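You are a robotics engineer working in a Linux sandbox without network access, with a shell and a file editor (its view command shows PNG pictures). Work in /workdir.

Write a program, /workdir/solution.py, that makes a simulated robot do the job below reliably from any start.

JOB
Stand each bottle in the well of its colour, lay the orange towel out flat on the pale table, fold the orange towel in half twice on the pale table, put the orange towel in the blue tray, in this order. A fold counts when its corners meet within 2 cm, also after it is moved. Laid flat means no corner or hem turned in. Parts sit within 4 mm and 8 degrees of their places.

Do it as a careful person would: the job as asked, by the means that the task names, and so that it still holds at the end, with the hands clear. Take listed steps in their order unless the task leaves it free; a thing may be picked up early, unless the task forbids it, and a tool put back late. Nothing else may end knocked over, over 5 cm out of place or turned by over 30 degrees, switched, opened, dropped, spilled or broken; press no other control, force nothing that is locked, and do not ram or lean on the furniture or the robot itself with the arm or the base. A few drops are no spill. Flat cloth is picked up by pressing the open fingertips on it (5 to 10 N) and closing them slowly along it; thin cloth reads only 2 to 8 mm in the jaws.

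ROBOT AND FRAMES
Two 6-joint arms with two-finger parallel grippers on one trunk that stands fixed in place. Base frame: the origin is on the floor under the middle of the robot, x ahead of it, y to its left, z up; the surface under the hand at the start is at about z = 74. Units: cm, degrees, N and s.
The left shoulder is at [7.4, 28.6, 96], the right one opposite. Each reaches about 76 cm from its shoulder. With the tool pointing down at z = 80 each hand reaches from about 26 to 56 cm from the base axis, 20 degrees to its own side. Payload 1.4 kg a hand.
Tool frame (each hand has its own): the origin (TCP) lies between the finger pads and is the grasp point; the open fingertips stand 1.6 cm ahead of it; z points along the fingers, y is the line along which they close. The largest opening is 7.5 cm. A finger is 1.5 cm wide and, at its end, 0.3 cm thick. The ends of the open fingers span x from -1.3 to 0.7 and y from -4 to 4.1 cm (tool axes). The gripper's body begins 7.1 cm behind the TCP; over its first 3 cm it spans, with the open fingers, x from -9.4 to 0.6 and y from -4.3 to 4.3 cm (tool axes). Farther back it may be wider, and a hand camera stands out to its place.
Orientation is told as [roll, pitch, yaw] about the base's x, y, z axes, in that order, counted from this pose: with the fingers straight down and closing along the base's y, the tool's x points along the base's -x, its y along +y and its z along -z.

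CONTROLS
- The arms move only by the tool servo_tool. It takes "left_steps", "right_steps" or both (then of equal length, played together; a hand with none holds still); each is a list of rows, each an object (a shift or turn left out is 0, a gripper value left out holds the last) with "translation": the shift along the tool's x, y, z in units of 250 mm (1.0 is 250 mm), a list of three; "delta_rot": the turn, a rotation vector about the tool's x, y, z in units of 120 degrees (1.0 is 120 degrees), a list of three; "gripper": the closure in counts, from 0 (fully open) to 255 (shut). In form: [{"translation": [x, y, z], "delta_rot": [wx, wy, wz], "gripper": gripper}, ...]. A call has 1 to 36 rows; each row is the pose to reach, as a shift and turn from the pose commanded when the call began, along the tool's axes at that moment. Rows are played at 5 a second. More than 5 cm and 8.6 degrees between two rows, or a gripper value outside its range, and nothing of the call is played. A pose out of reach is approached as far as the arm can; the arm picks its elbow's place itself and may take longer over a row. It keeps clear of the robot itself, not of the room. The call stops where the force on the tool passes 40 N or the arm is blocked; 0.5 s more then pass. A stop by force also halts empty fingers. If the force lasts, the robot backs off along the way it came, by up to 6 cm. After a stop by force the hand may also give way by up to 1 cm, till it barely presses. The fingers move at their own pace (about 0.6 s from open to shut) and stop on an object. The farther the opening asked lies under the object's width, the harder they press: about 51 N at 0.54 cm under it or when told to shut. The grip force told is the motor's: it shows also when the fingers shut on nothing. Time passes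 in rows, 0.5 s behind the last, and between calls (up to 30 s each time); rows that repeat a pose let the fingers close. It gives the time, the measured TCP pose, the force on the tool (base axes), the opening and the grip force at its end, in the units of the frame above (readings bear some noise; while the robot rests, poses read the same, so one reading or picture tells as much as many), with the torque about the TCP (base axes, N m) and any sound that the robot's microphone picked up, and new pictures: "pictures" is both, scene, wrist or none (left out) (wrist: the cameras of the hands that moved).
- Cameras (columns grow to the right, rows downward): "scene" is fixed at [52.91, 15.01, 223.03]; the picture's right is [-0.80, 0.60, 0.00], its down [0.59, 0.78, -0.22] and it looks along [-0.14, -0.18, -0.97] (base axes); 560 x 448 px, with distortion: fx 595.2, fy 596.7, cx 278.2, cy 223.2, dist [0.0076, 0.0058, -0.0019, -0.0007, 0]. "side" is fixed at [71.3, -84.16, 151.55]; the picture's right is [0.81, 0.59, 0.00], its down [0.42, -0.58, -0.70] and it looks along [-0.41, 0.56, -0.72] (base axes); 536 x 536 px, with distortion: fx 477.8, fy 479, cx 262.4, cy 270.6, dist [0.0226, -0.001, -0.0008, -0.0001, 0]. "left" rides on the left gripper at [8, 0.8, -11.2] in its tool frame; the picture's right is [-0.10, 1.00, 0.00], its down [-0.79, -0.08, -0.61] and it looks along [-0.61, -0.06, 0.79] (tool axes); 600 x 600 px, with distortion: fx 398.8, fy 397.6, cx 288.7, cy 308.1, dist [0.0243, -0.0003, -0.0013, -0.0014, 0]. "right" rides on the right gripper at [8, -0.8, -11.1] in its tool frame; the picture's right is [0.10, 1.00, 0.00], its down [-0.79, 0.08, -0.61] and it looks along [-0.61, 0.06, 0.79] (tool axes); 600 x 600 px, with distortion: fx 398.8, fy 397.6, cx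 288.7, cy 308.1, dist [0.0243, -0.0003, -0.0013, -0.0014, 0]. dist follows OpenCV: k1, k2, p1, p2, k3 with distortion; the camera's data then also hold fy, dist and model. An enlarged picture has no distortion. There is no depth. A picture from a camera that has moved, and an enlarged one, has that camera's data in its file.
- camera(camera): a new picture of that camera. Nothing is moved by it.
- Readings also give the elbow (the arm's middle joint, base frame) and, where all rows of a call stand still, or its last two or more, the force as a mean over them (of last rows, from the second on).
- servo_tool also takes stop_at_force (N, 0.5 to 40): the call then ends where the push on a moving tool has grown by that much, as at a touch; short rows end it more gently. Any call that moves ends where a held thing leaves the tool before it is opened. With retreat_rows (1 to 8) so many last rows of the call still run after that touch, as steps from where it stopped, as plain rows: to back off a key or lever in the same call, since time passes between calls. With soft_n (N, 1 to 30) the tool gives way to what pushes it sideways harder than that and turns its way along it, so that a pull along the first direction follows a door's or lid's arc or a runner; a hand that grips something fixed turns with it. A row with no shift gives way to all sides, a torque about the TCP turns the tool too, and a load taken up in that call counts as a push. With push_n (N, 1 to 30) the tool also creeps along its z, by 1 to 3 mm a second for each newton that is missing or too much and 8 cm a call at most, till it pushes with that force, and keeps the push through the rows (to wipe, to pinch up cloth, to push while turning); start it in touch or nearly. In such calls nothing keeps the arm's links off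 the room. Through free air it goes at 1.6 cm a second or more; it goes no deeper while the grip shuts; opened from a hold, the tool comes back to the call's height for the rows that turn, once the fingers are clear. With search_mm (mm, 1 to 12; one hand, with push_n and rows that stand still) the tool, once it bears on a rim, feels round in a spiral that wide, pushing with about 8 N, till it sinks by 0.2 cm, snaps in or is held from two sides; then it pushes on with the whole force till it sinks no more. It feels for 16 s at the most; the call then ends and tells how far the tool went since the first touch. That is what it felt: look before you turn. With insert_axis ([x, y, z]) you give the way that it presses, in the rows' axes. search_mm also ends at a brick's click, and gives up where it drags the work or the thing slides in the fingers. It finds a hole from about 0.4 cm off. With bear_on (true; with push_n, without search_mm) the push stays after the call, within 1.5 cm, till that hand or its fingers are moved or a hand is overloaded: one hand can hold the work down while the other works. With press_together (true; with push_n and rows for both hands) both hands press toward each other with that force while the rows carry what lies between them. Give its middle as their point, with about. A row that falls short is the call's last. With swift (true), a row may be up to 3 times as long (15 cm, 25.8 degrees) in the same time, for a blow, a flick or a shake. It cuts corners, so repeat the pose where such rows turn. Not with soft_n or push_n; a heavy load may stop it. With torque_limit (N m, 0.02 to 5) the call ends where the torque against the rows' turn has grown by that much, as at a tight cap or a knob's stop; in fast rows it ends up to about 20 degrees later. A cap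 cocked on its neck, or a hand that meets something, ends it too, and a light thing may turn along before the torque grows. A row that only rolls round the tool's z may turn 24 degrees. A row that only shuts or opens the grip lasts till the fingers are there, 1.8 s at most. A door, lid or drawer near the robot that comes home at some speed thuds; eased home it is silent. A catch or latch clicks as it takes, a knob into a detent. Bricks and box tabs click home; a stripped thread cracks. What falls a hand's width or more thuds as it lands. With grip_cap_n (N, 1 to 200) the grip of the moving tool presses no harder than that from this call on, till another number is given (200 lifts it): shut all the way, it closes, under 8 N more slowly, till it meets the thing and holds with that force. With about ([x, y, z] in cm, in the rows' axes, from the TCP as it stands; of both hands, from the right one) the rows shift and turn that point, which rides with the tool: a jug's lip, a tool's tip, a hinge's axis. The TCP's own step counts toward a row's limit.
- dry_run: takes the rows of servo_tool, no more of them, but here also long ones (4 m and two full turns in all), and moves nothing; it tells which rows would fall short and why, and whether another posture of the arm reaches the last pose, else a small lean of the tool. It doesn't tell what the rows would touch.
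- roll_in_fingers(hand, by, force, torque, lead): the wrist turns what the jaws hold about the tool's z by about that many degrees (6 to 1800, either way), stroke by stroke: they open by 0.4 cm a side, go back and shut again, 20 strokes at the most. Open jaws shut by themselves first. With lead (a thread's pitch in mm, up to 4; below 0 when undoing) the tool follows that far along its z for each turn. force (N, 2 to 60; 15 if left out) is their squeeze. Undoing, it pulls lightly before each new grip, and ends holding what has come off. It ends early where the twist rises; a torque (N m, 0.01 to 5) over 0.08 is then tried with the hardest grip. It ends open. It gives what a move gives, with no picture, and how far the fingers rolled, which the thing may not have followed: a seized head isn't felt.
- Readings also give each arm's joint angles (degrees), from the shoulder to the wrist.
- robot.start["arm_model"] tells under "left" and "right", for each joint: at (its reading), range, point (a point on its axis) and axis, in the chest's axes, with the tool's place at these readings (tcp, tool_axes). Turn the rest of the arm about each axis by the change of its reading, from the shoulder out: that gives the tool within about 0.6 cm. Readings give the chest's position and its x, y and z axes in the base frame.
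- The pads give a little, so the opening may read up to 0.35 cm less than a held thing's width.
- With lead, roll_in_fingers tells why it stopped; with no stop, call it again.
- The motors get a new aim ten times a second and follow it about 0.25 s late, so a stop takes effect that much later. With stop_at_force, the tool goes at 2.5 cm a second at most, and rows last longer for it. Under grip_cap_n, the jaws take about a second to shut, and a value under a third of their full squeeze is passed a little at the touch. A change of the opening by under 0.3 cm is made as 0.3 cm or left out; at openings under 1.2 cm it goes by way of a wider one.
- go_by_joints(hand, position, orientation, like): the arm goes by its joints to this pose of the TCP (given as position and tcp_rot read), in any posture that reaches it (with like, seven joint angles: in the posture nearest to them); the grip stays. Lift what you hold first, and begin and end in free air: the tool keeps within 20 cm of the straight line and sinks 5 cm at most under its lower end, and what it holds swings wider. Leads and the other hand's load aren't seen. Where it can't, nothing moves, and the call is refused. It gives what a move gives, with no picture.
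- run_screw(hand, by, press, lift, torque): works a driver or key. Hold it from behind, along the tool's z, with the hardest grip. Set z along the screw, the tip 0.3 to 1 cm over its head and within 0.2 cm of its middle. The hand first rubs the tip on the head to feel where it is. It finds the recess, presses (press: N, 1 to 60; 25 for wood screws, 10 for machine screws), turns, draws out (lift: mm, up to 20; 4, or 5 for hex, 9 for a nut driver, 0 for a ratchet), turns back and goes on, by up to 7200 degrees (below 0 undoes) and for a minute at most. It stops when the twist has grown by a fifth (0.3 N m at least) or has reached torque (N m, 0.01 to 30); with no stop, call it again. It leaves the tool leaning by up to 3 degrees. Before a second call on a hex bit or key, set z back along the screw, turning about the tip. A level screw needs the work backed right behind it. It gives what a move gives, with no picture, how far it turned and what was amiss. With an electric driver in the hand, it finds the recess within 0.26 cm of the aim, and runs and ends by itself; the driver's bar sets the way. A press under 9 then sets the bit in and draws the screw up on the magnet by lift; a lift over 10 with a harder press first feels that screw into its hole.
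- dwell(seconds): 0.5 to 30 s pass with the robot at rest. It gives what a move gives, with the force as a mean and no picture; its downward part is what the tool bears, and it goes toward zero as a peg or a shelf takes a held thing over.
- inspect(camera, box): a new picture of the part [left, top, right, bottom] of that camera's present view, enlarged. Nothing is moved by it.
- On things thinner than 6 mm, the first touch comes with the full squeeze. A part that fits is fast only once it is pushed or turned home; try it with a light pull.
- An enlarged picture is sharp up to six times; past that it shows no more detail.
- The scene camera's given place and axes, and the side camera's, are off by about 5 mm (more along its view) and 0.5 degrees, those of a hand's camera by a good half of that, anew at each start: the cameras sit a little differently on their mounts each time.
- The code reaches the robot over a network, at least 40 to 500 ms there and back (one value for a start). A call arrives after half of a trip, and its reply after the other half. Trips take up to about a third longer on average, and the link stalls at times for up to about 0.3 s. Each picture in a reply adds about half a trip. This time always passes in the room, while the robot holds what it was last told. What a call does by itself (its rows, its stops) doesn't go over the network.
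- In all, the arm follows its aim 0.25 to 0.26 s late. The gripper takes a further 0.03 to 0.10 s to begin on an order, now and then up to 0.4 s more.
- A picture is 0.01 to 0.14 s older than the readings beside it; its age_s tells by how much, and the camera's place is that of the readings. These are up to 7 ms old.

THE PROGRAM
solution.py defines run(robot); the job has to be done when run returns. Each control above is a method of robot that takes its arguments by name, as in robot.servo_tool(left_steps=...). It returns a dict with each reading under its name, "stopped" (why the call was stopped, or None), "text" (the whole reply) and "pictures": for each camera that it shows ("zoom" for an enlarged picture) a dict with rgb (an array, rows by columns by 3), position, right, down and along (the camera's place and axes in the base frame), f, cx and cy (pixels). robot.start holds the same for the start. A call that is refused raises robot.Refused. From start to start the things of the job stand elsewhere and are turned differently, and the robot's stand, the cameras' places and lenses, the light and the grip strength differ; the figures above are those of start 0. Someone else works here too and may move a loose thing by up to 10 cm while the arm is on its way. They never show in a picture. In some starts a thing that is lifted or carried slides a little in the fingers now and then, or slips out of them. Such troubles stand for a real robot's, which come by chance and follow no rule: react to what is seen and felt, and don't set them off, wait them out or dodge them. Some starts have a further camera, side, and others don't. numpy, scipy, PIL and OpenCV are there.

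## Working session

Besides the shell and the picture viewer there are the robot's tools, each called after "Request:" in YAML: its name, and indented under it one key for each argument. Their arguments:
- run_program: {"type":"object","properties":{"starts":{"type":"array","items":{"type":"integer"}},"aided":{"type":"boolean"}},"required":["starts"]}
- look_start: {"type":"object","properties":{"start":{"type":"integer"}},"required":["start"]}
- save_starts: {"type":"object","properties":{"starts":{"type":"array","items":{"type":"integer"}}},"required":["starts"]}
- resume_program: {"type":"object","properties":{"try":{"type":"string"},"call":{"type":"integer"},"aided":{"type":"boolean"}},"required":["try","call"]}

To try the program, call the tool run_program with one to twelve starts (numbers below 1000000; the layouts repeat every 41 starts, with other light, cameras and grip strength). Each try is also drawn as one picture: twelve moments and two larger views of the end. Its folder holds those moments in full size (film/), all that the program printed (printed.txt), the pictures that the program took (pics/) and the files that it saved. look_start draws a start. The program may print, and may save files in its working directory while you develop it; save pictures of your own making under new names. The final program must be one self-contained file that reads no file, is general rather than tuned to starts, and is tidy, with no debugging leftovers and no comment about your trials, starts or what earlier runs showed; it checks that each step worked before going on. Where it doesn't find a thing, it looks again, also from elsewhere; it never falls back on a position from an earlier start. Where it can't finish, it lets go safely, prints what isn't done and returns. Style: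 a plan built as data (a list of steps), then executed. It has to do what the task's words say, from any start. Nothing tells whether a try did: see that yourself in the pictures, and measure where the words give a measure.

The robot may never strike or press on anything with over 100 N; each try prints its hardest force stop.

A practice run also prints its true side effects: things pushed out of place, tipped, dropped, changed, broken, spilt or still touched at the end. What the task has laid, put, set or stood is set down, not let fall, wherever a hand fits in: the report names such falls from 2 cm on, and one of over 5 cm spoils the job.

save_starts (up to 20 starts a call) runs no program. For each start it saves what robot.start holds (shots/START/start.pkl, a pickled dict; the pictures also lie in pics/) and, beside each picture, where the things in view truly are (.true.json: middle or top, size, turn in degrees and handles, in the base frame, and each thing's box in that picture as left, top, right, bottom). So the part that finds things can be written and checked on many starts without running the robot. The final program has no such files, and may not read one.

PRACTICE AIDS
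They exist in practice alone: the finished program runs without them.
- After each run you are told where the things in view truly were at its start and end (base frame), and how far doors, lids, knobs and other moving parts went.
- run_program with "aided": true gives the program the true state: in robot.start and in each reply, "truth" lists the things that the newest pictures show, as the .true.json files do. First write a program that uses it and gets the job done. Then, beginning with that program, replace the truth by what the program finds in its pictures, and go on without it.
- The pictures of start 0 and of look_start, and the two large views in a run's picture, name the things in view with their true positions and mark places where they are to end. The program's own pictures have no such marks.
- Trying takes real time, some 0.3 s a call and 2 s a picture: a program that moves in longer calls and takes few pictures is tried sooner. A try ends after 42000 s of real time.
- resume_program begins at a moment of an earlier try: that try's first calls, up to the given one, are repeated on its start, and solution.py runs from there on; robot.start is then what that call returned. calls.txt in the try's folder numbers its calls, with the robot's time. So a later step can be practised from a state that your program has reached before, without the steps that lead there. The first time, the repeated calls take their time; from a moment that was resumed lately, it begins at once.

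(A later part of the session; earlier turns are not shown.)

```bash
cd /workdir && cp -r src src_bak058 && cat > /tmp/e.py <<'EOF'
import sys;sys.path.insert(0,'/workdir/dev')
from ed import *
fn('p5_bottles','bottle_order','''
def all_seated(room):
    return all(map(room.seated, COLOURS))


def seat_next_bottle(rig, room):
    """A well by the wall comes first, then standing bottles, then those with few neighbours."""
    def rank(colour):
        bottle = room.bottles.get(colour)
        if not bottle:
            return 9
        if local(room.wall, room.over_well(colour, 0).p)[1] > -7.5:
            return -1
        return 0 if stands(bottle) else sum(norm(other.p - bottle.p) < 4.5
                                            for other in room.bottles.values())

    colour = min(itertools.filterfalse(room.seated, COLOURS),
                 key=lambda colour: (room.tries[colour] // 2, rank(colour)))
    room.tries[colour] += 1
    seat_bottle(rig, room, colour)
    if all_seated(room):
        survey_bench(rig, room)
''')
sub('p4_see','''        self.bottles = {}
        self.cloth''','''        self.bottles, self.tries, self.calibrated = {}, Counter(), False
        self.cloth''')
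sub('p3_calibrate','def calibrate(rig):','def calibrate(rig, room):')
sub('p3_calibrate','''        rig.balance[hand] = WOOD / np.median(colours[hand], axis=0)
''','''        rig.balance[hand] = WOOD / np.median(colours[hand], axis=0)
    room.calibrated = True
''')
s=open('/workdir/src/p9_job.py').read()
s=s[:s.index('def bottle_steps')]+'''def build_plan():
    """The steps of the job, in their order."""
    ready = Step("calibrate the arms and the cameras", calibrate, lambda room: room.calibrated,
                 lambda rig, room: raise_hands(rig, []), 3, None)
    bench = Step("find the bottles' holder", survey_bench, lambda room: room.holder,
                 recover_bottles, 3, ready)
    bottles = Step("stand each bottle in its well", seat_next_bottle, all_seated,
                   recover_bottles, 30, bench)
    found = Step("find the towel and the tray", survey_towel, lambda room: room.towel and room.tray,
                 recover_towel, 3, bottles)
    roomy = Step("make room for the towel", make_room, lambda room: room.tray and spare_room(room) > 3.6,
                 recover_towel, 2, found)
    flat = Step("lay the towel out flat", flatten_towel, lies_flat, recover_towel, 30, found)
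    halved = Step("fold the towel in half", halve_towel, is_halved, recover_towel, 8, flat)
    turned = Step("turn the halved towel", turn_towel, is_turned, recover_towel, 10, halved)
    quartered = Step("fold the towel in half again", partial(fold_towel, fold=SECOND_FOLD), is_quartered,
                     recover_towel, 8, turned)
    stowed = Step("put the towel in the tray", put_in_tray, is_stowed, recover_towel, 8, quartered)
    tidy = Step("put the tray back", lambda rig, room: push_tray(rig, room, -room.tray_shift),
                lambda room: abs(room.tray_shift) < 2, recover_towel, 3, None)
    return [ready, bench, bottles, found, roomy, flat, halved, turned, quartered, stowed, tidy]


def carry_out(rig, room, step):
    """Attempt a step until it is done, making good the steps that it builds on if need be."""
    while not step.done(room):
        if room.tries[step.name] >= step.attempts or step.needs and not carry_out(rig, room, step.needs):
            return False
        room.tries[step.name] += 1
        dbg("STEP", step.name, room.tries[step.name]); dbg_cap()  #dbg
        for action in (step.act, step.recover, step.recover, step.recover):
            try:
                action(rig, room)
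                break
            except Trouble as trouble:
                print(f"{step.name}: {trouble}")
                dbg("TROUBLE", trouble)  #dbg
    return True


def run(robot):
    rig, room, undone = Rig(robot), Room(), []
    for step in build_plan():
        if step.needs in undone or not carry_out(rig, room, step):
            undone.append(step)
    print("Not done: " + "; ".join(step.name for step in undone) if undone else "The job is done.")

'''
open('/workdir/src/p9_job.py','w').write(s)
open('/workdir/src/dbg.py','a').write('''CAP = 900
class Capped(Exception): pass
def dbg_cap():
    if _S['t'] > CAP: raise Capped
_run, _calibrate = run, calibrate
def calibrate(rig, room): _calibrate(rig, room); save_cal(rig)
def run(robot):
    _take_truth(robot.start)
    try: _run(robot)
    except Capped: print('capped')
''')
open('/workdir/src/tt.py','w').write('''PICS=True;CAP=420
def all_seated(room): return True
''')
open('/workdir/src/tb.py','w').write('''_plan=build_plan
def build_plan(): return _plan()[:3]
''')
open('/workdir/src/all.py','w').write('''CAP=800
''')
s=open('/workdir/dev/build.py').read().replace("dbg_hold=dbg_side=","dbg_cap=dbg_hold=dbg_side=");open('/workdir/dev/build.py','w').write(s)
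EOF
python3 /tmp/e.py && python3 dev/build.py tt
```

```text
2507 lines
```

Request:
run_program:
  starts: [2,7,12,13,14,15,17,18]
  aided: true

```text
start 2: the program ran to its end; ended at 426 s after 265 calls; force stops 0; side effects: none; picture: runs/059_start2/film.png
truly, at the start (base frame, cm): white bottle holder middle [46.1, 17.3, 76.3], turned -96.0 degrees; green treatment bottle middle [37.7, 18.7, 78.9], turned -87.0 degrees; blue treatment bottle middle [24.8, 32.8, 75.4], turned -86.0 degrees; yellow treatment bottle middle [38.3, 9.1, 78.9], turned 84.0 degrees; purple treatment bottle middle [25.3, 23.3, 75.4], turned -92.0 degrees; red treatment bottle middle [44.6, 33.3, 78.9], turned -111.0 degrees; orange towel middle [39.8, -19.7, 76.1], its own corners [[49.2, -21.7, 74.3], [44.4, -11.1, 74.3], [38.6, -7.0, 76.5], [25.6, -27.2, 74.5]], 30% lying open; pale table top [55.0, -29.2, 74.0], turned 90.0 degrees; towel tray top [39.4, -49.1, 74.4], turned -108.0 degrees; small project board middle [39.7, 21.2, 74.4], turned -86.0 degrees; blue tray middle [39.4, -49.1, 75.7], turned -108.0 degrees
truly, at the end (base frame, cm): white bottle holder middle [46.1, 17.3, 76.3], turned -96.0 degrees; green treatment bottle middle [37.7, 18.7, 78.9], turned -87.0 degrees; blue treatment bottle middle [24.8, 32.8, 75.4], turned -86.0 degrees; yellow treatment bottle middle [38.3, 9.1, 78.9], turned 84.0 degrees; purple treatment bottle middle [25.3, 23.3, 75.4], turned -92.0 degrees; red treatment bottle middle [44.6, 33.3, 78.9], turned -111.0 degrees; orange towel middle [41.5, -49.4, 75.7], its own corners [[53.7, -44.5, 76.5], [53.9, -45.9, 75.1], [53.1, -45.9, 74.7], [53.0, -46.8, 77.2]], 26% lying open; pale table top [55.0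, -29.2, 74.0], turned 90.0 degrees; towel tray top [41.6, -49.5, 74.4], turned -113.0 degrees; blue tray middle [41.6, -49.5, 75.7], turned -113.0 degrees; small project board middle [39.7, 21.2, 74.4], turned -86.0 degrees; folded teal t-shirt middle [37.9, -91.9, 76.9], turned -89.0 degrees; folded teal t-shirt middle [39.6, -91.4, 74.9], turned -91.0 degrees
lay the towel out flat: the right hand holds no cloth
lay the towel out flat: no tip of the towel is in reach
lay the towel out flat: no tip of the towel is in reach
lay the towel out flat: no tip of the towel is in reach
lay the towel out flat: no tip of the towel is in reach
lay the towel out flat: no tip of the towel is in reach
lay the towel out flat: no tip of the towel is in reach
lay the towel out flat: no tip of the towel is in reach
lay the towel out flat: no tip of the towel is in reach
lay the towel out flat: no tip of the towel is in reach
lay the towel out flat: no tip of the towel is in reach
lay the towel out flat: no tip of the towel is in reach
lay the towel out flat: no tip of the towel is in reach
lay the towel out flat: no tip of the towel is in reach
lay the towel out flat: no tip of the towel is in reach
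lay the towel out flat: no tip of the towel is in reach
lay the towel out flat: no tip of the towel is in reach
capped

start 7: the program ran to its end; ended at 272 s after 150 calls; force stops 0; side effects: none; picture: runs/059_start7/film.png
truly, at the start (base frame, cm): white bottle holder middle [42.7, 35.1, 76.3], turned -106.0 degrees; green treatment bottle middle [45.7, 15.0, 78.9], turned -13.0 degrees; blue treatment bottle middle [23.2, 35.1, 75.4], turned -89.0 degrees; yellow treatment bottle middle [23.2, 19.1, 75.4], turned 93.0 degrees; purple treatment bottle middle [34.3, 10.3, 78.9], turned -41.0 degrees; red treatment bottle middle [32.0, 28.0, 78.9], turned -87.0 degrees; orange towel middle [42.6, -12.8, 76.1], its own corners [[52.1, -14.5, 74.3], [46.8, -3.7, 74.3], [40.5, 0.1, 76.6], [30.2, -21.7, 74.5]], 30% lying open; pale table top [55.0, -29.2, 74.0], turned 90.0 degrees; towel tray top [38.4, -48.6, 74.4], turned -89.0 degrees; small project board middle [37.8, 23.1, 74.4], turned -87.0 degrees; blue tray middle [38.4, -48.6, 75.7], turned -89.0 degrees
truly, at the end (base frame, cm): white bottle holder middle [42.7, 35.1, 76.3], turned -106.0 degrees; green treatment bottle middle [45.7, 15.0, 78.9], turned -13.0 degrees; blue treatment bottle middle [23.2, 35.1, 75.4], turned -89.0 degrees; yellow treatment bottle middle [23.2, 19.1, 75.4], turned 93.0 degrees; purple treatment bottle middle [34.3, 10.3, 78.9], turned -41.0 degrees; red treatment bottle middle [32.0, 28.0, 78.9], turned -87.0 degrees; orange towel middle [38.9, -47.9, 75.6], its own corners [[49.8, -43.1, 76.8], [50.0, -41.7, 74.7], [50.2, -41.6, 75.4], [49.8, -41.1, 77.2]], 26% lying open; pale table top [55.0, -29.2, 74.0], turned 90.0 degrees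; towel tray top [38.4, -48.6, 74.4], turned -89.0 degrees; blue tray middle [38.4, -48.6, 75.7], turned -89.0 degrees; small project board middle [37.8, 23.1, 74.4], turned -87.0 degrees
The job is done.

start 12: the program ran to its end; ended at 464 s after 220 calls; force stops 0; side effects: towel tray was pushed out of place; picture: runs/059_start12/film.png
truly, at the start (base frame, cm): white bottle holder middle [44.7, 19.0, 76.3], turned -92.0 degrees; green treatment bottle middle [34.0, 14.2, 78.9], turned -92.0 degrees; blue treatment bottle middle [35.8, 36.8, 75.4], turned -174.0 degrees; yellow treatment bottle middle [33.8, 9.0, 78.9], turned -92.0 degrees; purple treatment bottle middle [34.2, 19.4, 78.9], turned -92.0 degrees; red treatment bottle middle [25.9, 32.1, 75.4], turned -93.0 degrees; orange towel middle [43.6, -19.0, 76.2], its own corners [[52.9, -18.7, 74.3], [46.9, -7.7, 74.3], [40.5, -5.7, 74.7], [32.1, -26.5, 74.5]], 29% lying open; pale table top [55.0, -29.2, 74.0], turned 90.0 degrees; towel tray top [37.3, -43.7, 74.4], turned -111.0 degrees; blue tray middle [37.3, -43.7, 75.7], turned -111.0 degrees; small project board middle [39.7, 19.2, 74.4], turned -92.0 degrees
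truly, at the end (base frame, cm): white bottle holder middle [44.7, 19.0, 76.3], turned -92.0 degrees; green treatment bottle middle [34.0, 14.2, 78.9], turned -92.0 degrees; blue treatment bottle middle [35.8, 36.8, 75.4], turned -174.0 degrees; yellow treatment bottle middle [33.8, 9.0, 78.9], turned -92.0 degrees; purple treatment bottle middle [34.2, 19.4, 78.9], turned -92.0 degrees; red treatment bottle middle [25.9, 32.1, 75.4], turned -93.0 degrees; orange towel middle [60.5, -9.9, 75.6], its own corners [[62.7, -3.1, 74.3], [60.8, 1.3, 77.1], [64.8, -32.0, 74.4], [47.1, -25.7, 74.7]], 36% lying open; pale table top [55.0, -29.2, 74.0], turned 90.0 degrees; towel tray top [34.9, -49.2, 74.4], turned -111.0 degrees; blue tray middle [34.9, -49.2, 75.7], turned -111.0 degrees; small project board middle [39.7, 19.2, 74.4], turned -92.0 degrees
capped

start 13: the program ran to its end; ended at 252 s after 155 calls; force stops 0; side effects: none; picture: runs/059_start13/film.png
truly, at the start (base frame, cm): white bottle holder middle [43.4, 20.4, 76.3], turned -91.0 degrees; green treatment bottle middle [34.6, 20.2, 78.9], turned -92.0 degrees; blue treatment bottle middle [24.7, 17.2, 75.4], turned 82.0 degrees; yellow treatment bottle middle [37.7, 25.5, 78.9], turned -84.0 degrees; purple treatment bottle middle [23.6, 27.2, 75.4], turned 89.0 degrees; red treatment bottle middle [29.8, 32.6, 78.9], turned 13.0 degrees; orange towel middle [43.4, -13.8, 76.3], its own corners [[53.1, -15.5, 74.3], [47.8, -4.5, 74.3], [40.6, -0.3, 75.6], [30.6, -23.1, 74.5]], 30% lying open; pale table top [55.0, -29.2, 74.0], turned 90.0 degrees; towel tray top [39.0, -45.3, 74.4], turned -96.0 degrees; small project board middle [38.4, 20.5, 74.4], turned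 -91.0 degrees; blue tray middle [39.0, -45.3, 75.7], turned -96.0 degrees
truly, at the end (base frame, cm): white bottle holder middle [43.4, 20.4, 76.3], turned -91.0 degrees; green treatment bottle middle [34.6, 20.2, 78.9], turned -92.0 degrees; blue treatment bottle middle [24.7, 17.2, 75.4], turned 82.0 degrees; yellow treatment bottle middle [37.7, 25.5, 78.9], turned -84.0 degrees; purple treatment bottle middle [23.6, 27.2, 75.4], turned 89.0 degrees; red treatment bottle middle [29.8, 32.6, 78.9], turned 13.0 degrees; orange towel middle [39.8, -46.1, 75.7], its own corners [[50.9, -39.9, 76.5], [50.0, -40.0, 74.7], [50.2, -39.5, 75.2], [50.4, -37.9, 77.0]], 27% lying open; pale table top [55.0, -29.2, 74.0], turned 90.0 degrees; towel tray top [39.1, -45.3, 74.4], turned -96.0 degrees; small project board middle [38.4, 20.5, 74.4], turned -91.0 degrees; blue tray middle [39.1, -45.3, 75.7], turned -96.0 degrees
The job is done.

start 14: the program ran to its end; ended at 491 s after 276 calls; force stops 2, the hardest at 40 N; side effects: towel tray was pushed out of place; picture: runs/059_start14/film.png
truly, at the start (base frame, cm): white bottle holder middle [42.6, 20.4, 76.3], turned -87.0 degrees; green treatment bottle middle [32.3, 14.6, 78.9], turned -87.0 degrees; blue treatment bottle middle [31.6, 30.2, 78.9], turned -87.0 degrees; yellow treatment bottle middle [29.8, 9.0, 78.9], turned 96.0 degrees; purple treatment bottle middle [29.1, 19.8, 78.9], turned 142.0 degrees; red treatment bottle middle [31.8, 25.0, 78.9], turned -87.0 degrees; orange towel middle [45.4, -13.8, 76.1], its own corners [[54.4, -14.0, 74.3], [48.2, -3.2, 74.3], [39.8, -0.7, 77.1], [34.8, -24.2, 74.4]], 29% lying open; pale table top [55.0, -29.2, 74.0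], turned 90.0 degrees; towel tray top [36.6, -40.0, 74.4], turned -95.0 degrees; small project board middle [37.6, 20.1, 74.4], turned -87.0 degrees; blue tray middle [36.6, -40.0, 75.7], turned -95.0 degrees
truly, at the end (base frame, cm): white bottle holder middle [42.6, 20.4, 76.3], turned -87.0 degrees; green treatment bottle middle [32.3, 14.7, 78.9], turned -87.0 degrees; blue treatment bottle middle [31.6, 30.2, 78.9], turned -87.0 degrees; yellow treatment bottle middle [29.8, 9.0, 78.9], turned 96.0 degrees; purple treatment bottle middle [29.1, 19.8, 78.9], turned 142.0 degrees; red treatment bottle middle [31.8, 25.0, 78.9], turned -87.0 degrees; orange towel middle [50.0, -10.5, 75.6], its own corners [[47.9, -17.7, 74.3], [61.7, -4.2, 74.8], [39.4, -3.2, 74.4], [36.4, -14.3, 74.4]], 35% lying open; pale table top [55.0, -29.2, 74.0], turned 90.0 degrees; towel tray top [37.0, -46.1, 74.4], turned -96.0 degrees; blue tray middle [37.0, -46.1, 75.7], turned -96.0 degrees; small project board middle [37.6, 20.1, 74.4], turned -87.0 degrees
capped

start 15: the program ran to its end; ended at 432 s after 231 calls; force stops 0; side effects: none; picture: runs/059_start15/film.png
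truly, at the start (base frame, cm): white bottle holder middle [42.5, 35.0, 76.3], turned 80.0 degrees; green treatment bottle middle [35.0, 17.8, 78.9], turned -83.0 degrees; blue treatment bottle middle [31.8, 39.8, 75.4], turned -173.0 degrees; yellow treatment bottle middle [45.4, 19.7, 78.9], turned 87.0 degrees; purple treatment bottle middle [34.4, 22.9, 78.9], turned -83.0 degrees; red treatment bottle middle [25.7, 13.6, 75.5], turned -94.0 degrees; orange towel middle [39.9, -19.7, 76.3], its own corners [[49.3, -20.0, 74.3], [44.0, -9.4, 74.3], [34.4, -6.0, 74.3], [31.1, -30.8, 74.4]], 29% lying open; pale table top [55.0, -29.2, 74.0], turned 90.0 degrees; towel tray top [34.3, -48.1, 74.4], turned -88.0 degrees; small project board middle [39.8, 23.6, 74.4], turned -83.0 degrees; blue tray middle [34.3, -48.1, 75.7], turned -88.0 degrees
truly, at the end (base frame, cm): white bottle holder middle [42.5, 35.0, 76.3], turned 80.0 degrees; green treatment bottle middle [38.2, 19.4, 76.4], turned -49.0 degrees; blue treatment bottle middle [31.8, 39.8, 75.4], turned -173.0 degrees; yellow treatment bottle middle [45.4, 19.7, 78.9], turned 87.0 degrees; purple treatment bottle middle [34.4, 22.9, 78.9], turned -83.0 degrees; red treatment bottle middle [24.7, 23.3, 75.5], turned -84.0 degrees; orange towel middle [46.8, -5.1, 75.7], its own corners [[35.1, -6.3, 74.3], [35.9, -9.7, 74.3], [59.1, -11.2, 76.3], [55.2, -10.2, 75.1]], 33% lying open; pale table top [55.0, -29.2, 74.0], turned 90.0 degrees; towel tray top [34.2, -48.1, 74.4], turned -88.0 degrees; blue tray middle [34.2, -48.1, 75.7], turned -88.0 degrees; small project board middle [39.8, 23.6, 74.4], turned -83.0 degrees
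lay the towel out flat: stopped in row 12 (right hand): the arm was blocked; the commanded pose is now the measured one
capped

start 17: the program ran to its end; ended at 464 s after 231 calls; force stops 0; side effects: none; picture: runs/059_start17/film.png
truly, at the start (base frame, cm): white bottle holder middle [37.5, 29.3, 76.3], turned -98.0 degrees; green treatment bottle middle [24.3, 21.9, 78.9], turned 172.0 degrees; blue treatment bottle middle [32.2, 48.5, 75.4], turned 169.0 degrees; yellow treatment bottle middle [31.6, 28.9, 78.9], turned 94.0 degrees; purple treatment bottle middle [19.5, 37.9, 75.4], turned 79.0 degrees; red treatment bottle middle [19.8, 45.7, 75.4], turned -104.0 degrees; orange towel middle [38.1, -8.9, 76.2], its own corners [[47.1, -9.6, 74.3], [41.1, 1.4, 74.3], [32.4, 3.1, 77.9], [28.3, -19.1, 74.3]], 29% lying open; pale table top [50.0, -19.2, 74.0], turned 90.0 degrees; towel tray top [36.3, -46.2, 74.4], turned -106.0 degrees; small project board middle [32.6, 30.0, 74.4], turned -98.0 degrees
truly, at the end (base frame, cm): white bottle holder middle [37.5, 29.3, 76.3], turned -98.0 degrees; green treatment bottle middle [24.3, 21.9, 78.9], turned 172.0 degrees; blue treatment bottle middle [32.2, 48.5, 75.4], turned 169.0 degrees; yellow treatment bottle middle [31.6, 28.9, 78.9], turned 94.0 degrees; purple treatment bottle middle [19.5, 37.9, 75.4], turned 79.0 degrees; red treatment bottle middle [19.8, 45.7, 75.4], turned -104.0 degrees; orange towel middle [53.1, 3.8, 76.0], its own corners [[66.4, 9.1, 74.3], [63.2, -3.2, 75.3], [41.4, 3.7, 74.3], [49.5, -2.9, 74.3]], 26% lying open; pale table top [50.0, -19.2, 74.0], turned 90.0 degrees; towel tray top [36.3, -46.2, 74.4], turned -106.0 degrees; blue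 tray middle [36.3, -46.2, 75.7], turned -106.0 degrees; folded teal t-shirt middle [32.9, -81.9, 76.9], turned -89.0 degrees; folded teal t-shirt middle [34.6, -81.4, 74.9], turned -91.0 degrees; small project board middle [32.6, 30.0, 74.4], turned -98.0 degrees
lay the towel out flat: stopped in row 5 (left hand): the held thing left the tool; the commanded pose is now the measured one
capped

start 18: the program ran to its end; ended at 20 s after 16 calls; force stops 0; side effects: none; picture: runs/059_start18/film.png
truly, at the start (base frame, cm): white bottle holder middle [35.8, 23.0, 76.3], turned 87.0 degrees; green treatment bottle middle [19.3, 13.7, 75.4], turned 92.0 degrees; blue treatment bottle middle [22.1, 35.2, 75.4], turned 6.0 degrees; yellow treatment bottle middle [27.0, 4.9, 78.9], turned -140.0 degrees; purple treatment bottle middle [26.7, 24.6, 78.9], turned 30.0 degrees; red treatment bottle middle [28.4, 10.5, 78.9], turned 60.0 degrees; orange towel middle [40.0, -17.4, 76.2], its own corners [[49.5, -16.5, 74.3], [41.9, -6.8, 74.3], [33.6, -4.4, 74.3], [30.3, -27.2, 74.4]], 31% lying open; pale table top [50.0, -34.2, 74.0], turned 90.0 degrees; towel tray top [40.9, -53.8, 74.4], turned -99.0 degrees; small project board middle [32.7, 17.7, 74.4], turned -88.0 degrees; blue tray middle [40.9, -53.8, 75.7], turned -99.0 degrees
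truly, at the end (base frame, cm): white bottle holder middle [35.8, 23.0, 76.3], turned 87.0 degrees; green treatment bottle middle [19.3, 13.7, 75.4], turned 92.0 degrees; blue treatment bottle middle [22.1, 35.2, 75.4], turned 6.0 degrees; yellow treatment bottle middle [27.0, 4.9, 78.9], turned -140.0 degrees; purple treatment bottle middle [26.7, 24.6, 78.9], turned 30.0 degrees; red treatment bottle middle [28.4, 10.5, 78.9], turned 60.0 degrees; orange towel middle [40.0, -17.4, 76.2], its own corners [[49.5, -16.5, 74.3], [41.9, -6.8, 74.3], [33.6, -4.4, 74.3], [30.3, -27.2, 74.4]], 31% lying open; pale table top [50.0, -34.2, 74.0], turned 90.0 degrees; towel tray top [40.9, -53.8, 74.4], turned -99.0 degrees; blue tray middle [40.9, -53.8, 75.7], turned -99.0 degrees
calibrate the arms and the cameras: stopped in row 3 (left hand): the arm was blocked (forearm on something outside); the commanded pose is now the measured one
calibrate the arms and the cameras: stopped in row 4 (left hand): the arm was blocked (forearm on something outside); the commanded pose is now the measured one
calibrate the arms and the cameras: stopped in row 2 (left hand): the arm was blocked (forearm on something outside); the commanded pose is now the measured one
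Not done: calibrate the arms and the cameras; find the bottles' holder; stand each bottle in its well; find the towel and the tray; make room for the towel; lay the towel out flat; fold the towel in half; turn the halved towel; fold the towel in half again; put the towel in the tray
```

```bash
cd /workdir; for d in runs/059*; do echo "== $d"; grep -E 'STEP|TROUBLE|LAID|span|TOWEL|added' $d/log.txt | grep -v 'no tip of' | sed -E 's/STEP lay the towel out flat/FLAT/; s/sides.*//; s/ +/ /g' | awk '{printf "%s | ", $0} END {print ""}' | cut -c1-2600; done; python3 dev/g.py 059_start7 | tail -4;  python3 dev/g.py 059_start13 | tail -4; python3 dev/g.py 059_start2 | tail -6
```

```text
== runs/059_start12
[0 0s] STEP calibrate the arms and the cameras 1 | [21 25s] STEP find the bottles' holder 1 | [24 29s] STEP find the towel and the tray 1 | [27 37s] TOWEL area 347.31 at [ 42.04 -18.98] -39.09  | [27 37s] STEP make room for the towel 1 | [36 52s] TOWEL area 368.07 at [ 41.67 -19.47] 28.26  | [36 52s] FLAT 1 | [53 89s] span 18.28 27.77 | [62 108s] LAID shake_out | [65 112s] TOWEL area 757.47 at [ 52.29 -22.95] 4.34  | [65 112s] FLAT 2 | [78 146s] LAID trail_out | [81 149s] TOWEL area 394.7 at [ 48.32 -13.02] 31.06  | [81 149s] FLAT 3 | [102 202s] span 28.35 44.34 | [116 235s] span 17 26.3 | [124 253s] LAID shake_out | [127 256s] TOWEL area 472.03 at [ 56.29 -22.58] -17.12  | [127 256s] FLAT 4 | [141 291s] LAID trail_out | [144 296s] TOWEL area 507.51 at [ 47.12 -12.37] 2.79  | [144 296s] FLAT 5 | [164 345s] span 31.04 44.68 | [184 384s] LAID trail_out | [187 388s] TOWEL area 622.91 at [ 43.99 -11.1 ] 32.15  | [187 388s] FLAT 6 | [209 440s] span 21.18 31.08 | [217 458s] LAID shake_out | [220 462s] TOWEL area 459.79 at [ 60.04 -12.42] -15.99  | [220 462s] FLAT 7 | 
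== runs/059_start13
[0 0s] STEP calibrate the arms and the cameras 1 | [21 20s] STEP find the bottles' holder 1 | [24 24s] STEP find the towel and the tray 1 | [27 29s] TOWEL area 380.13 at [ 41.51 -12.57] -6.28  | [27 29s] FLAT 1 | [44 63s] span 17.65 26.47 | [51 78s] LAID shake_out | [54 84s] TOWEL area 975.13 at [ 46.25 -12.66] 2.91  | [54 84s] FLAT 2 | [73 122s] LAID draw_out | [76 127s] TOWEL area 1338.37 at [ 43.27 -11.6 ] -0.66  | [76 127s] STEP fold the towel in half 1 | [102 167s] TOWEL area 678.77 at [ 42.87 -11.5 ] 1.06  | [102 167s] STEP turn the halved towel 1 | [111 189s] TOWEL area 660.75 at [ 41.09 -12.25] 1.91  | [111 189s] STEP fold the towel in half again 1 | [135 223s] TOWEL area 341.43 at [ 49.57 -12.36] 5.05  | [135 223s] STEP put the towel in the tray 1 | [155 252s] TOWEL area 341.47 at [ 39.29 -45.88] 0.96  | 
== runs/059_start14
[0 0s] STEP calibrate the arms and the cameras 1 | [21 19s] STEP find the bottles' holder 1 | [24 22s] STEP find the towel and the tray 1 | [27 29s] TOWEL area 368.66 at [ 43.27 -15.06] 9.92  | [27 29s] STEP make room for the towel 1 | [37 42s] TOWEL area 368.65 at [ 43.37 -14.97] 10.35  | [37 42s] FLAT 1 | [54 74s] span 17.9 25.92 | [61 89s] LAID shake_out | [64 93s] TOWEL area 1029.48 at [ 46.82 -15.44] -3.04  | [64 93s] FLAT 2 | [83 130s] LAID draw_out | [86 133s] TOWEL area 1356.25 at [ 43.72 -15.66] -4.69  | [86 133s] STEP fold the towel in half 1 | [95 151s] TOWEL area 1344.5 at [ 41.78 -14.93] -0.27  | [120 188s] TOWEL area 690.24 at [ 43.09 -14.86] -2.14  | [120 188s] STEP turn the halved towel 1 | [129 208s] TOWEL area 676.89 at [ 42.3 -15.86] 0.49  | [129 208s] STEP fold the towel in half again 1 | [153 239s] TOWEL area 392.32 at [ 49.42 -15.5 ] -3.28  | [153 239s] FLAT 3 | [167 271s] LAID trail_out | [170 274s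] TOWEL area 278.13 at [ 57.36 -14.82] -10.14  | [170 274s] FLAT 4 | [191 321s] span 28.34 49.53 | [204 346s] span 17 21.73 | [211 361s] LAID shake_out | [214 364s] TOWEL area 514.28 at [ 49.67 -15.39] -0.99  | [214 364s] FLAT 5 | [227 393s] LAID trail_out | [230 396s] TOWEL area 449.78 at [53.6 -8.93] 8.58  | [230 396s] FLAT 6 | [250 439s] span 29.64 43.34 | [264 468s] span 22.96 32.17 | [273 488s] LAID trail_out | [276 491s] TOWEL area 460.12 at [ 48.12 -13.24] -13.25  | [276 491s] FLAT 7 | 
== runs/059_start15
[0 0s] STEP calibrate the arms and the cameras 1 | [21 20s] STEP find the bottles' holder 1 | [24 24s] STEP find the towel and the tray 1 | [26 24s] TOWEL area 367.26 at [ 39.9 -17.61] -0.53  | [26 24s] FLAT 1 | [44 64s] span 17 20.01 | [47 68s] TROUBLE stopped in row 12 (right hand): the arm was blocked; the commanded pose is now the measured one | [56 83s] TOWEL area 352.65 at [ 50.22 -17.18] 0.3  | [56 83s] FLAT 2 | [74 116s] span 17 19.29 | [83 134s] LAID trail_out | [86 138s] TOWEL area 325.44 at [54.6 -9.59] -2.41  | [86 138s] FLAT 3 | [107 185s] span 21.39 37.69 | [121 215s] span 17 23.23 | [128 229s] LAID shake_out | [131 234s] TOWEL area 450.71 at [ 56.27 -11.65] -1.74  | [131 234s] FLAT 4 | [144 264s] LAID trail_out | [147 267s] TOWEL area 358.33 at [49.09 -5.47] -38.16  | [147 267s] FLAT 5 | [167 309s] span 24.2 33.14 | [176 327s] LAID trail_out | [179 330s] TOWEL area 385.69 at [49.07 -6.57] 23.57  | [179 330s] FLAT 6 | [199 375s] span 24.67 38.94 | [218 410s] span 29.98 42.45 | [228 429s] LAID trail_out | [231 432s] TOWEL area 418.67 at [46.11 -5.65] -5.38  | [231 432s] FLAT 7 | 
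== runs/059_start17
[0 0s] STEP calibrate the arms and the cameras 1 | [21 21s] STEP find the bottles' holder 1 | [24 26s] STEP find the towel and the tray 1 | [27 33s] TOWEL area 371.58 at [39.45 -6.44] 19.64  | [27 33s] FLAT 1 | [44 64s] span 17 12.31 | [53 83s] LAID trail_out | [56 88s] TOWEL area 475.83 at [44.56 -3.98] 31.75  | [56 88s] FLAT 2 | [76 137s] span 26.02 43.87 | [96 175s] LAID trail_out | [99 179s] TOWEL area 352.27 at [46.41 -2.32] 22.59  | [99 179s] FLAT 3 | [119 225s] span 27.6 50.79 | [132 255s] span 19.29 25.98 | [139 270s] LAID shake_out | [142 275s] TOWEL area 1093.57 at [47.19 -5.18] 0.92  | [142 275s] FLAT 4 | [154 297s] TROUBLE stopped in row 5 (left hand): the held thing left the tool; the commanded pose is now the measured one | [162 314s] TOWEL area 496.01 at [ 47.84 -12.95] -28.97  | [162 314s] FLAT 5 | [178 351s] span 18.26 28.55 | [185 366s] LAID shake_out | [188 371s] TOWEL area 385.25 at [62.82 -7.59] -10.09  | [188 371s] FLAT 6 | [201 404s] LAID trail_out | [204 410s] TOWEL area 572.68 at [43.91 -2.52] 21.85  | [204 410s] FLAT 7 | [228 458s] LAID trail_out | [231 463s] TOWEL area 335.18 at [54.91 3.79] 6.53  | [231 463s] FLAT 8 | 
== runs/059_start18
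[0 0s] STEP calibrate the arms and the cameras 1 | [7 10s] TROUBLE stopped in row 3 (left hand): the arm was blocked (forearm on something outside); the commanded pose is now the measured one | [7 10s] STEP calibrate the arms and the cameras 2 | [9 14s] TROUBLE stopped in row 4 (left hand): the arm was blocked (forearm on something outside); the commanded pose is now the measured one | [9 14s] STEP calibrate the arms and the cameras 3 | [16 20s] TROUBLE stopped in row 2 (left hand): the arm was blocked (forearm on something outside); the commanded pose is now the measured one | 
== runs/059_start2
[0 0s] STEP calibrate the arms and the cameras 1 | [21 20s] STEP find the bottles' holder 1 | [24 22s] STEP find the towel and the tray 1 | [27 29s] TOWEL area 384.21 at [ 37.49 -19.89] -17.15  | [27 29s] FLAT 1 | [44 62s] span 17 24.73 | [51 77s] LAID shake_out | [54 81s] TOWEL area 1021.98 at [ 49.15 -16.44] -7.05  | [54 81s] FLAT 2 | [73 117s] LAID draw_out | [76 120s] TOWEL area 1288.99 at [ 43.81 -15.73] -8.25  | [76 120s] FLAT 3 | [84 136s] TROUBLE the right hand holds no cloth | [92 146s] TOWEL area 1282.91 at [ 43.6 -15.66] -7.62  | [92 146s] FLAT 4 | [109 180s] LAID shake_out | [112 184s] TOWEL area 1007.61 at [ 49.7 -14.23] -17.92  | [112 184s] FLAT 5 | [131 220s] LAID draw_out | [134 223s] TOWEL area 1343.0 at [ 44.68 -17.64] -12.1  | [134 223s] STEP fold the towel in half 1 | [143 238s] TOWEL area 1331.99 at [ 42.11 -15.87] -6.68  | [167 272s] TOWEL area 676.72 at [ 44.37 -15.58] -8.57  | [167 272s] STEP turn the halved towel 1 | [176 291s] TOWEL area 664.73 at [ 42.94 -15.5 ] -2.48  | [176 291s] STEP fold the towel in half again 1 | [200 322s] TOWEL area 347.41 at [ 50.97 -16.21] -0.59  | [200 322s] STEP put the towel in the tray 1 | [217 347s] TOWEL area 337.07 at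 [ 39.71 -50.39] -16.69  | [217 347s] FLAT 6 | [220 352s] TOWEL area 344.47 at [ 39.53 -51.11] -16.58  | [220 352s] FLAT 7 | [223 356s] TOWEL area 344.45 at [ 39.53 -51.11] -16.57  | [223 356s] FLAT 8 | [226 360s] TOWEL area 344.47 at [ 39.48 -51.14] -17.07  | [226 360s] FLAT 9 | [229 365s] TOWEL area 344.42 at [ 39.53 -51.11] -16.55  | [229 365s] FLAT 10 | [232 369s] TOWEL area 344.47 at [ 39.53 -51.11] -16.58  | [232 369s] FLAT 11 | [235 373s] TOWEL area 344.43 at [ 39.53 -51.1 ] -16.46  | [235 373s] FLAT 12 | [238 377s] TOWEL area 344.42 at [ 39.52 -51.11] -16.42  | [238 377s] FLAT 13 | [241 382s] TOWEL area 344.5 at [ 39.53 -51.11] -16.59  | [241 382s] FLAT 14 | [244 386s] TOWEL area 344.43 at [ 39.56 -51.17] -16.29  | [244 386s] FLAT 15 | [247 390s] TOWEL area 344.44 at [ 39.52 -51.11] -16.44  | [247 390s] FLAT 16 | [250 395s] TOWEL area 344.53 at [ 39.53 -51.11] -16.58  | [250 395s] FLAT 17 | [253 400s] TOWEL area 344.42 at [ 39.48 -51.14] -17.08  | [253 400s] FLAT 18 | [256 407s] TOWEL area 344.45 at [ 39.53 -51.1 ] -16.44  | [256 407s] FLAT 19 | [259 413s] TOWEL area 344.45 at [ 39.54 -51.11] -16.56  | [259 413s] FLAT 20 | [262 420s] TOWEL area 344.5 at [ 39.56 -51.16] -16.19  | [262 420s] FLAT 21 | [265 425s] TOWEL area 344.44 at [ 39.53 -51.1 ] -16.44  | [265 425s] FLAT 22 | 
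== runs/059_start7
[0 0s] STEP calibrate the arms and the cameras 1 | [21 25s] STEP find the bottles' holder 1 | [24 30s] STEP find the towel and the tray 1 | [26 30s] TOWEL area 371.17 at [ 41.91 -12.11] -8.74  | [26 30s] FLAT 1 | [43 70s] span 17.17 24.98 | [50 87s] LAID shake_out | [53 91s] TOWEL area 1015.03 at [ 46.77 -12.62] 1.3  | [53 91s] FLAT 2 | [72 134s] LAID draw_out | [75 138s] TOWEL area 1349.78 at [ 43.29 -12.55] 0.37  | [75 138s] STEP fold the towel in half 1 | [100 180s] TOWEL area 671.82 at [ 42.14 -12.45] -0.7  | [100 180s] STEP turn the halved towel 1 | [109 202s] TOWEL area 670.43 at [ 41.31 -12.65] 1.59  | [109 202s] STEP fold the towel in half again 1 | [133 239s] TOWEL area 345.28 at [ 49.39 -12.45] 2.56  | [133 239s] STEP put the towel in the tray 1 | [150 270s] TOWEL area 324.45 at [ 39.17 -48.38] -3.82  | 
   99 half L (  0.3   0.0 z 1.0) R ( -0.4   0.2 z 0.6)
   108 half L (  0.3  -0.1 z 0.9) R ( -0.7   0.1 z 0.6)
   132 quart (  0.2  -0.0 z 0.6) ( -0.4   1.0 z 2.6) ( -0.7  -0.8 z 2.2)  pairs 12 0.2 34 1.8 23 1.2 14 1.1 | 13 1.1 24 1.2
   149 quart (  0.2   0.1 z 0.7) ( -0.2   0.6 z 2.5) ( -0.1  -1.4 z 2.1)  pairs 12 0.2 34 2.0 23 0.6 14 1.4 | 13 0.6 24 1.6
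   101 half L (  0.5   0.3 z 0.6) R (  0.5   0.5 z 0.2)
   110 half L (  0.5   0.2 z 0.6) R (  0.3   0.4 z 0.5)
   134 quart (  0.4   0.2 z 0.6) (  0.3   1.5 z 2.2) ( -0.2  -0.3 z 1.6)  pairs 12 0.4 34 1.8 23 1.3 14 0.4 | 13 1.5 24 0.8
   154 quart (  0.2   0.5 z 0.5) (  0.4   2.1 z 2.3) (  0.9   0.1 z 1.8)  pairs 12 0.5 34 2.1 23 1.6 14 0.9 | 13 2.1 24 0.8
059_start2
   3 quart (-10.0  22.1 z 0.2) ( 12.3  13.3 z 2.2) (  9.5   6.8 z 0.0)  pairs 12 24.2 34 7.1 23 24.0 14 11.6 | 13 18.1 24 24.8
   166 half L (  0.8  -0.1 z 0.9) R (  0.9  -0.0 z 0.5)
   175 half L (  1.0  -0.2 z 0.9) R (  0.8  -0.1 z 0.5)
   199 quart (  1.1  -0.3 z 0.3) (  0.8   1.2 z 1.7) (  0.5  -1.2 z 2.5)  pairs 12 1.1 34 2.4 23 1.5 14 1.3 | 13 1.4 24 1.1
   216 quart (  0.8   0.2 z 0.4) (  0.3   1.5 z 1.8) (  0.1  -0.9 z 2.5)  pairs 12 0.8 34 2.4 23 1.4 14 0.9 | 13 1.5 24 1.3
```

```bash
cd /workdir && cut -c1-260 runs/059_start18/log.txt; cat dev/x5.py dev/x6.py dev/s.py
```

```text
[0 0s] STEP calibrate the arms and the cameras 1
[1 1s]    mv l tip [26.55  6.05 95.69] err [-0.01 -0.01  0.  ] 0.01 F [-0.4  0.8  0.2] w 7.5   
[1 1s]    mv r tip [ 30.64 -24.98  95.65] err [ 0.   -0.01  0.  ] 0.01 F [-0.3 -0.1  0.3] w 7.5   
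[2 7s]    mv l tip [ 22.22  27.38 144.  ] err [0.2  0.19 0.08] 0.19 F [-0.1  0.3  1.3] w 7.5   
[2 7s]    mv r tip [ 22.65 -49.72  97.84] err [-0.05  0.2  -0.19] 0.25 F [-1.3  2.8 -1.2] w 7.5   
[7 10s]    mv l tip [ 23.2   27.22 141.  ] err [-9.1  11.92 45.77] 155.0 F [ 0.2 -0.3 -1.5] w 0.0  stopped in row 3 (left hand): the arm was blocked (forearm on something outside); the commanded pose is now the measured one ['the left forearm leant on somethin
[7 10s]    mv r tip [ 23.12 -47.76  97.49] err [ -8.23 -32.23   5.1 ] 26.27 F [-0.9  1.7 -0.3] w 0.0  stopped in row 3 (left hand): the arm was blocked (forearm on something outside); the commanded pose is now the measured one ['the left forearm leant on somet
[7 10s] TROUBLE stopped in row 3 (left hand): the arm was blocked (forearm on something outside); the commanded pose is now the measured one
[7 10s] STEP calibrate the arms and the cameras 2
[8 12s]    mv l tip [ 23.82  26.98 131.02] err [ 0.6  -0.23 -0.39] 1.6 F [19.8  3.7  4.7] w 0.0   ['the left forearm leant on something, up to 35 N', 'hardest press of base, trunk or arm so far: 39 N', 'stops so far: 1']
[8 12s]    mv r tip [ 23.01 -30.31  97.49] err [-0.11 -0.04 -0.  ] 0.26 F [ 0.  -0.4  0.9] w 0.0   ['the left forearm leant on something, up to 35 N', 'hardest press of base, trunk or arm so far: 39 N', 'stops so far: 1']
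[9 14s]    mv r tip [ 24.56 -34.7   97.96] err [ 1.92 15.3  -0.07] 1.64 F [ 2.1 -0.4  1. ] w 0.0  stopped in row 4 (left hand): the arm was blocked (forearm on something outside); the commanded pose is now the measured one ['the left forearm leant on something
[9 14s] TROUBLE stopped in row 4 (left hand): the arm was blocked (forearm on something outside); the commanded pose is now the measured one
[9 14s] STEP calibrate the arms and the cameras 3
[10 15s]    mv l tip [ 24.23  26.99 130.8 ] err [ 0.39  0.01 -0.21] 0.97 F [6.1 2.9 0.2] w 0.0   ['the left forearm leant on something, up to 24 N', 'hardest press of base, trunk or arm so far: 40 N', 'stops so far: 2']
[10 15s]    mv r tip [ 24.53 -30.57  97.75] err [-0.03 -0.3  -0.22] 0.59 F [ 1.8 -0.2  1.4] w 0.0   ['the left forearm leant on something, up to 24 N', 'hardest press of base, trunk or arm so far: 40 N', 'stops so far: 2']
[11 17s]    mv r tip [ 22.52 -50.16  97.94] err [-0.18 -0.24 -0.09] 0.64 F [-1.2  2.2 -1. ] w 0.0   ['the left forearm leant on something, up to 16 N', 'hardest press of base, trunk or arm so far: 40 N', 'stops so far: 2']
[16 20s]    mv l tip [ 24.4   27.38 130.63] err [-7.93 12.05 35.49] 152.52 F [7.4 5.9 0.6] w 0.0  stopped in row 2 (left hand): the arm was blocked (forearm on something outside); the commanded pose is now the measured one ['the left forearm leant on something
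[16 20s]    mv r tip [ 22.56 -49.97  97.93] err [ -8.82 -34.43   5.54] 27.8 F [-0.4  1.9 -1. ] w 0.0  stopped in row 2 (left hand): the arm was blocked (forearm on something outside); the commanded pose is now the measured one ['the left forearm leant on somet
[16 20s] TROUBLE stopped in row 2 (left hand): the arm was blocked (forearm on something outside); the commanded pose is now the measured one
# x5.py RUNPREFIX 'log regex' d0 d1 cols size [names]: pictures from d0 to d1 calls after each matching log line
import sys,os,re,glob;sys.path.insert(0,'/workdir/dev');os.chdir('/tmp')
from s import *
a=sys.argv;I=[]
for pre in a[1].split(','):
  for d in sorted(glob.glob('/workdir/runs/'+pre+('' if 'start' in pre else '*'))):
    r=os.path.basename(d)
    for m in re.finditer(r'\[(\d+) \d+s\] +'+a[2],open(d+'/log.txt').read()):
        n=int(m[1]);I+=[(r[9:]+':%d%s'%(k,t[0]),im) for k,im,t in items(r,n+int(a[3]),n+int(a[4]),a[7:])]
montage([i[1] for i in I],int(a[5]),'/workdir/viz/a.jpg',[i[0] for i in I],int(a[6]));print(len(I))
# x6.py RUNNO starts cols size: every tip pinch (arrow), true corners (numbers), hands (squares); and the result
import sys,os,re,glob;sys.path.insert(0,'/workdir/dev');os.chdir('/tmp')
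from v import *
from sol import *
I=[];N=[];nums=lambda s:np.array(re.findall(r'-?\d+\.?\d*',s),float)
for s in sys.argv[2].split(','):
    s,*rng=s.split(':');lo,hi=map(int,rng) if rng else (0,9999)
    r=sys.argv[1]+'_start'+s;V=[v for v in views(r) if v.name=='scene'];log=open('/workdir/runs/'+r+'/log.txt').read()
    tips=[(int(m[1]),m[2],nums(m[3])) for m in re.finditer(r'\[(\d+) \d+s\] tip (\w)\w+ (.*\d)\n',log)]
    spans=[(int(m[1]),m[2]) for m in re.finditer(r'\[(\d+) \d+s\] span \S+ (\d+)',log)]
    a=int(re.search(r'\[(\d+) \d+s\] STEP lay',log)[1]);b=re.search(r'\[(\d+) \d+s\] STEP fold',log);b=int(b[1]) if b else 9999
    skip={int(m[1]) for m in re.finditer(r'\[(\d+) \d+s\] tray',log)}
    V=[v for v in V if max(a,lo)<=v.n<=min(b,hi) and v.n not in skip]
    for v,nx in zip(V,[w.n for w in V[1:]]+[V[-1].n+3]):
        c0=np.array(v.truth['orange towel']['own_corners'])
        if I and norm(c0-last).max()<.3: continue
        last=c0
        g=Grid.around(np.array([45,-17,74]),32,.2);im=np.ascontiguousarray(v.from_above(v.rgb,g,74.6)[::-1,::-1])
        px=lambda p:(int((-17+32-p[1])*5),int((45+32-p[0])*5))
        for k,c in enumerate(v.truth['orange towel']['own_corners']): cv2.circle(im,px(c),3,(0,255,255),1);cv2.putText(im,str(k),px(c),0,.45,(0,0,200),1)
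        for n,h,t in tips:
            if v.n<=n<nx: cv2.arrowedLine(im,px(t[:3]-6.2*heading(t[3])),px(t),(255,255,255),1,tipLength=.25)
        I.append(im);N.append(s+':%d '%v.n+' '.join('s'+x for n,x in spans if v.n<=n<nx))
montage(I,int(sys.argv[3]),'/workdir/viz/a.jpg',N,int(sys.argv[4]));print(len(I))
#!/usr/bin/env python3
# s.py run cols size first last [names]: views and side pictures in order; full scene views skipped
import sys,glob,os;sys.path.insert(0,'/workdir/dev');os.chdir('/tmp')
from v import *
import sol
def items(run,a,b,names=()):
    I=[]
    for v in views(run):
        if not a<=v.n<=b or (names and v.name not in names): continue
        if v.name=='scene':
            c=v.point(np.array(v.rgb.shape[1::-1])/2,74);r=sol.norm(c-v.pose.p)*v.rgb.shape[0]/v.K[0,0]/2
            if r>42 and 'full' not in names: continue
            I.append((v.n,v.from_above(v.rgb,sol.Grid.around(c,r,r/250),74.6)[::-1,::-1],'top'))
        else: I.append((v.n,v.rgb[30:480,75:525],v.name[0]))
    for f in glob.glob(f'/workdir/runs/{run}/d*_side.jpg'):
        n=int(os.path.basename(f)[1:].split('_')[0])
        if a<=n<=b and (not names or 'side' in names): I.append((n,cv2.imread(f)[...,::-1],'side'))
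    return sorted(I,key=lambda i:i[0])
if __name__=='__main__':
    a=sys.argv;I=[(r.split('start')[1]+':%d%s'%(n,k[0]),im) for r in a[1].split(',') for n,im,k in items(r,int(a[4]),int(a[5]),a[6:])]
    montage([i[1] for i in I],int(a[2]),'/workdir/viz/a.jpg',[i[0] for i in I],int(a[3]));print(len(I))
```

View /workdir/runs/059_start18/film.png

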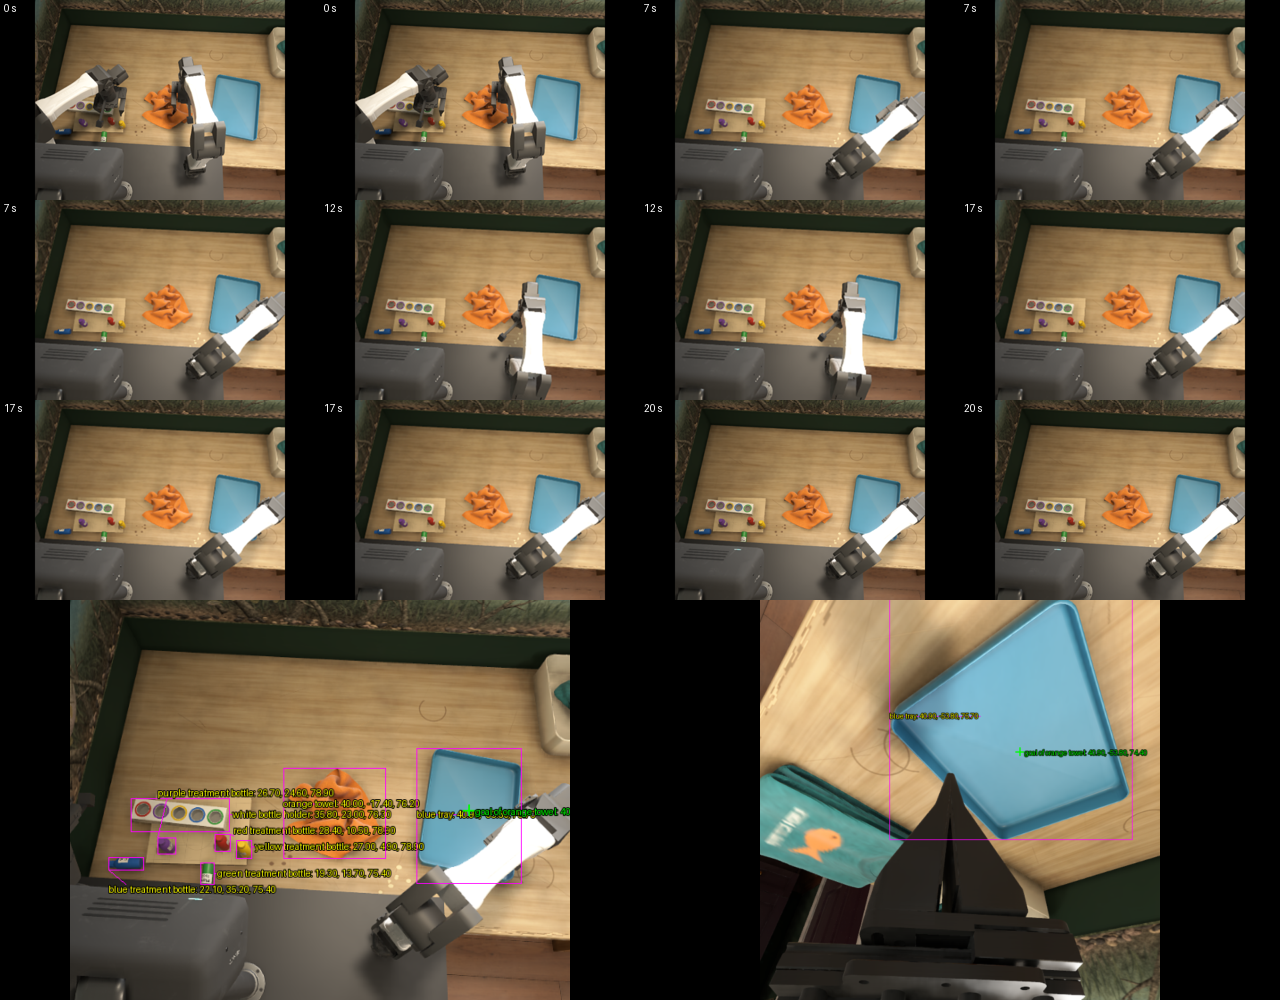

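```bash
cd /workdir && ls shots | tr '\n' ' '; ls shots/18 shots/18/pics; python3 - <<'EOF'
import pickle,cv2,numpy as np,sys
sys.path.insert(0,'/workdir/dev')
from v import montage
s=pickle.load(open('/workdir/shots/18/start.pkl','rb'))
for k,p in s['pictures'].items(): print(k,p['position'],p['along'],p['rgb'].shape,p['f'])
montage([p['rgb'] for p in s['pictures'].values()],2,'/workdir/viz/a.jpg',list(s['pictures']),600)
EOF
grep -n "leant" runs/059_start18/log.txt | head -2 | cut -c200-700; cat runs/059_start18/calls.txt | head -20 | cut -c1-250
```

```text
0 1 10 11 12 13 14 15 16 17 18 19 2 20 21 22 23 24 25 26 27 28 29 3 4 5 6 7 8 9 shots/18:
pics
start.pkl

shots/18/pics:
000_left.json
000_left.png
000_left.true.json
000_right.json
000_right.png
000_right.true.json
000_scene.json
000_scene.png
000_scene.true.json
000_side.json
000_side.png
000_side.true.json
scene [ -3.64 -15.75 194.  ] [ 0.3568  0.019  -0.934 ] (448, 560, 3) 524.6
right [ 22.64 -25.65 108.4 ] [ 0.6104  0.0577 -0.79  ] (600, 600, 3) 398.8
left [ 18.58   6.85 108.56] [ 0.6068 -0.0669 -0.792 ] (600, 600, 3) 398.8
side [ 82.17 -65.15 171.26] [-0.438   0.3598 -0.8238] (536, 536, 3) 445.0
se is now the measured one ['the left forearm leant on something, up to 45 N', 'hardest press of base, trunk or arm so far: 39 N', 'stops so far: 1']
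 pose is now the measured one ['the left forearm leant on something, up to 45 N', 'hardest press of base, trunk or arm so far: 39 N', 'stops so far: 1']
1 0.9 s servo_tool
2 6.7 s servo_tool
3 7.0 s inspect
4 7.6 s inspect
5 8.2 s inspect
6 8.8 s inspect
7 10.4 s servo_tool
8 12.1 s servo_tool
9 13.6 s servo_tool
10 14.7 s servo_tool
11 16.8 s servo_tool
12 17.1 s inspect
13 17.7 s inspect
14 18.3 s inspect
15 18.8 s inspect
16 20.2 s servo_tool
```

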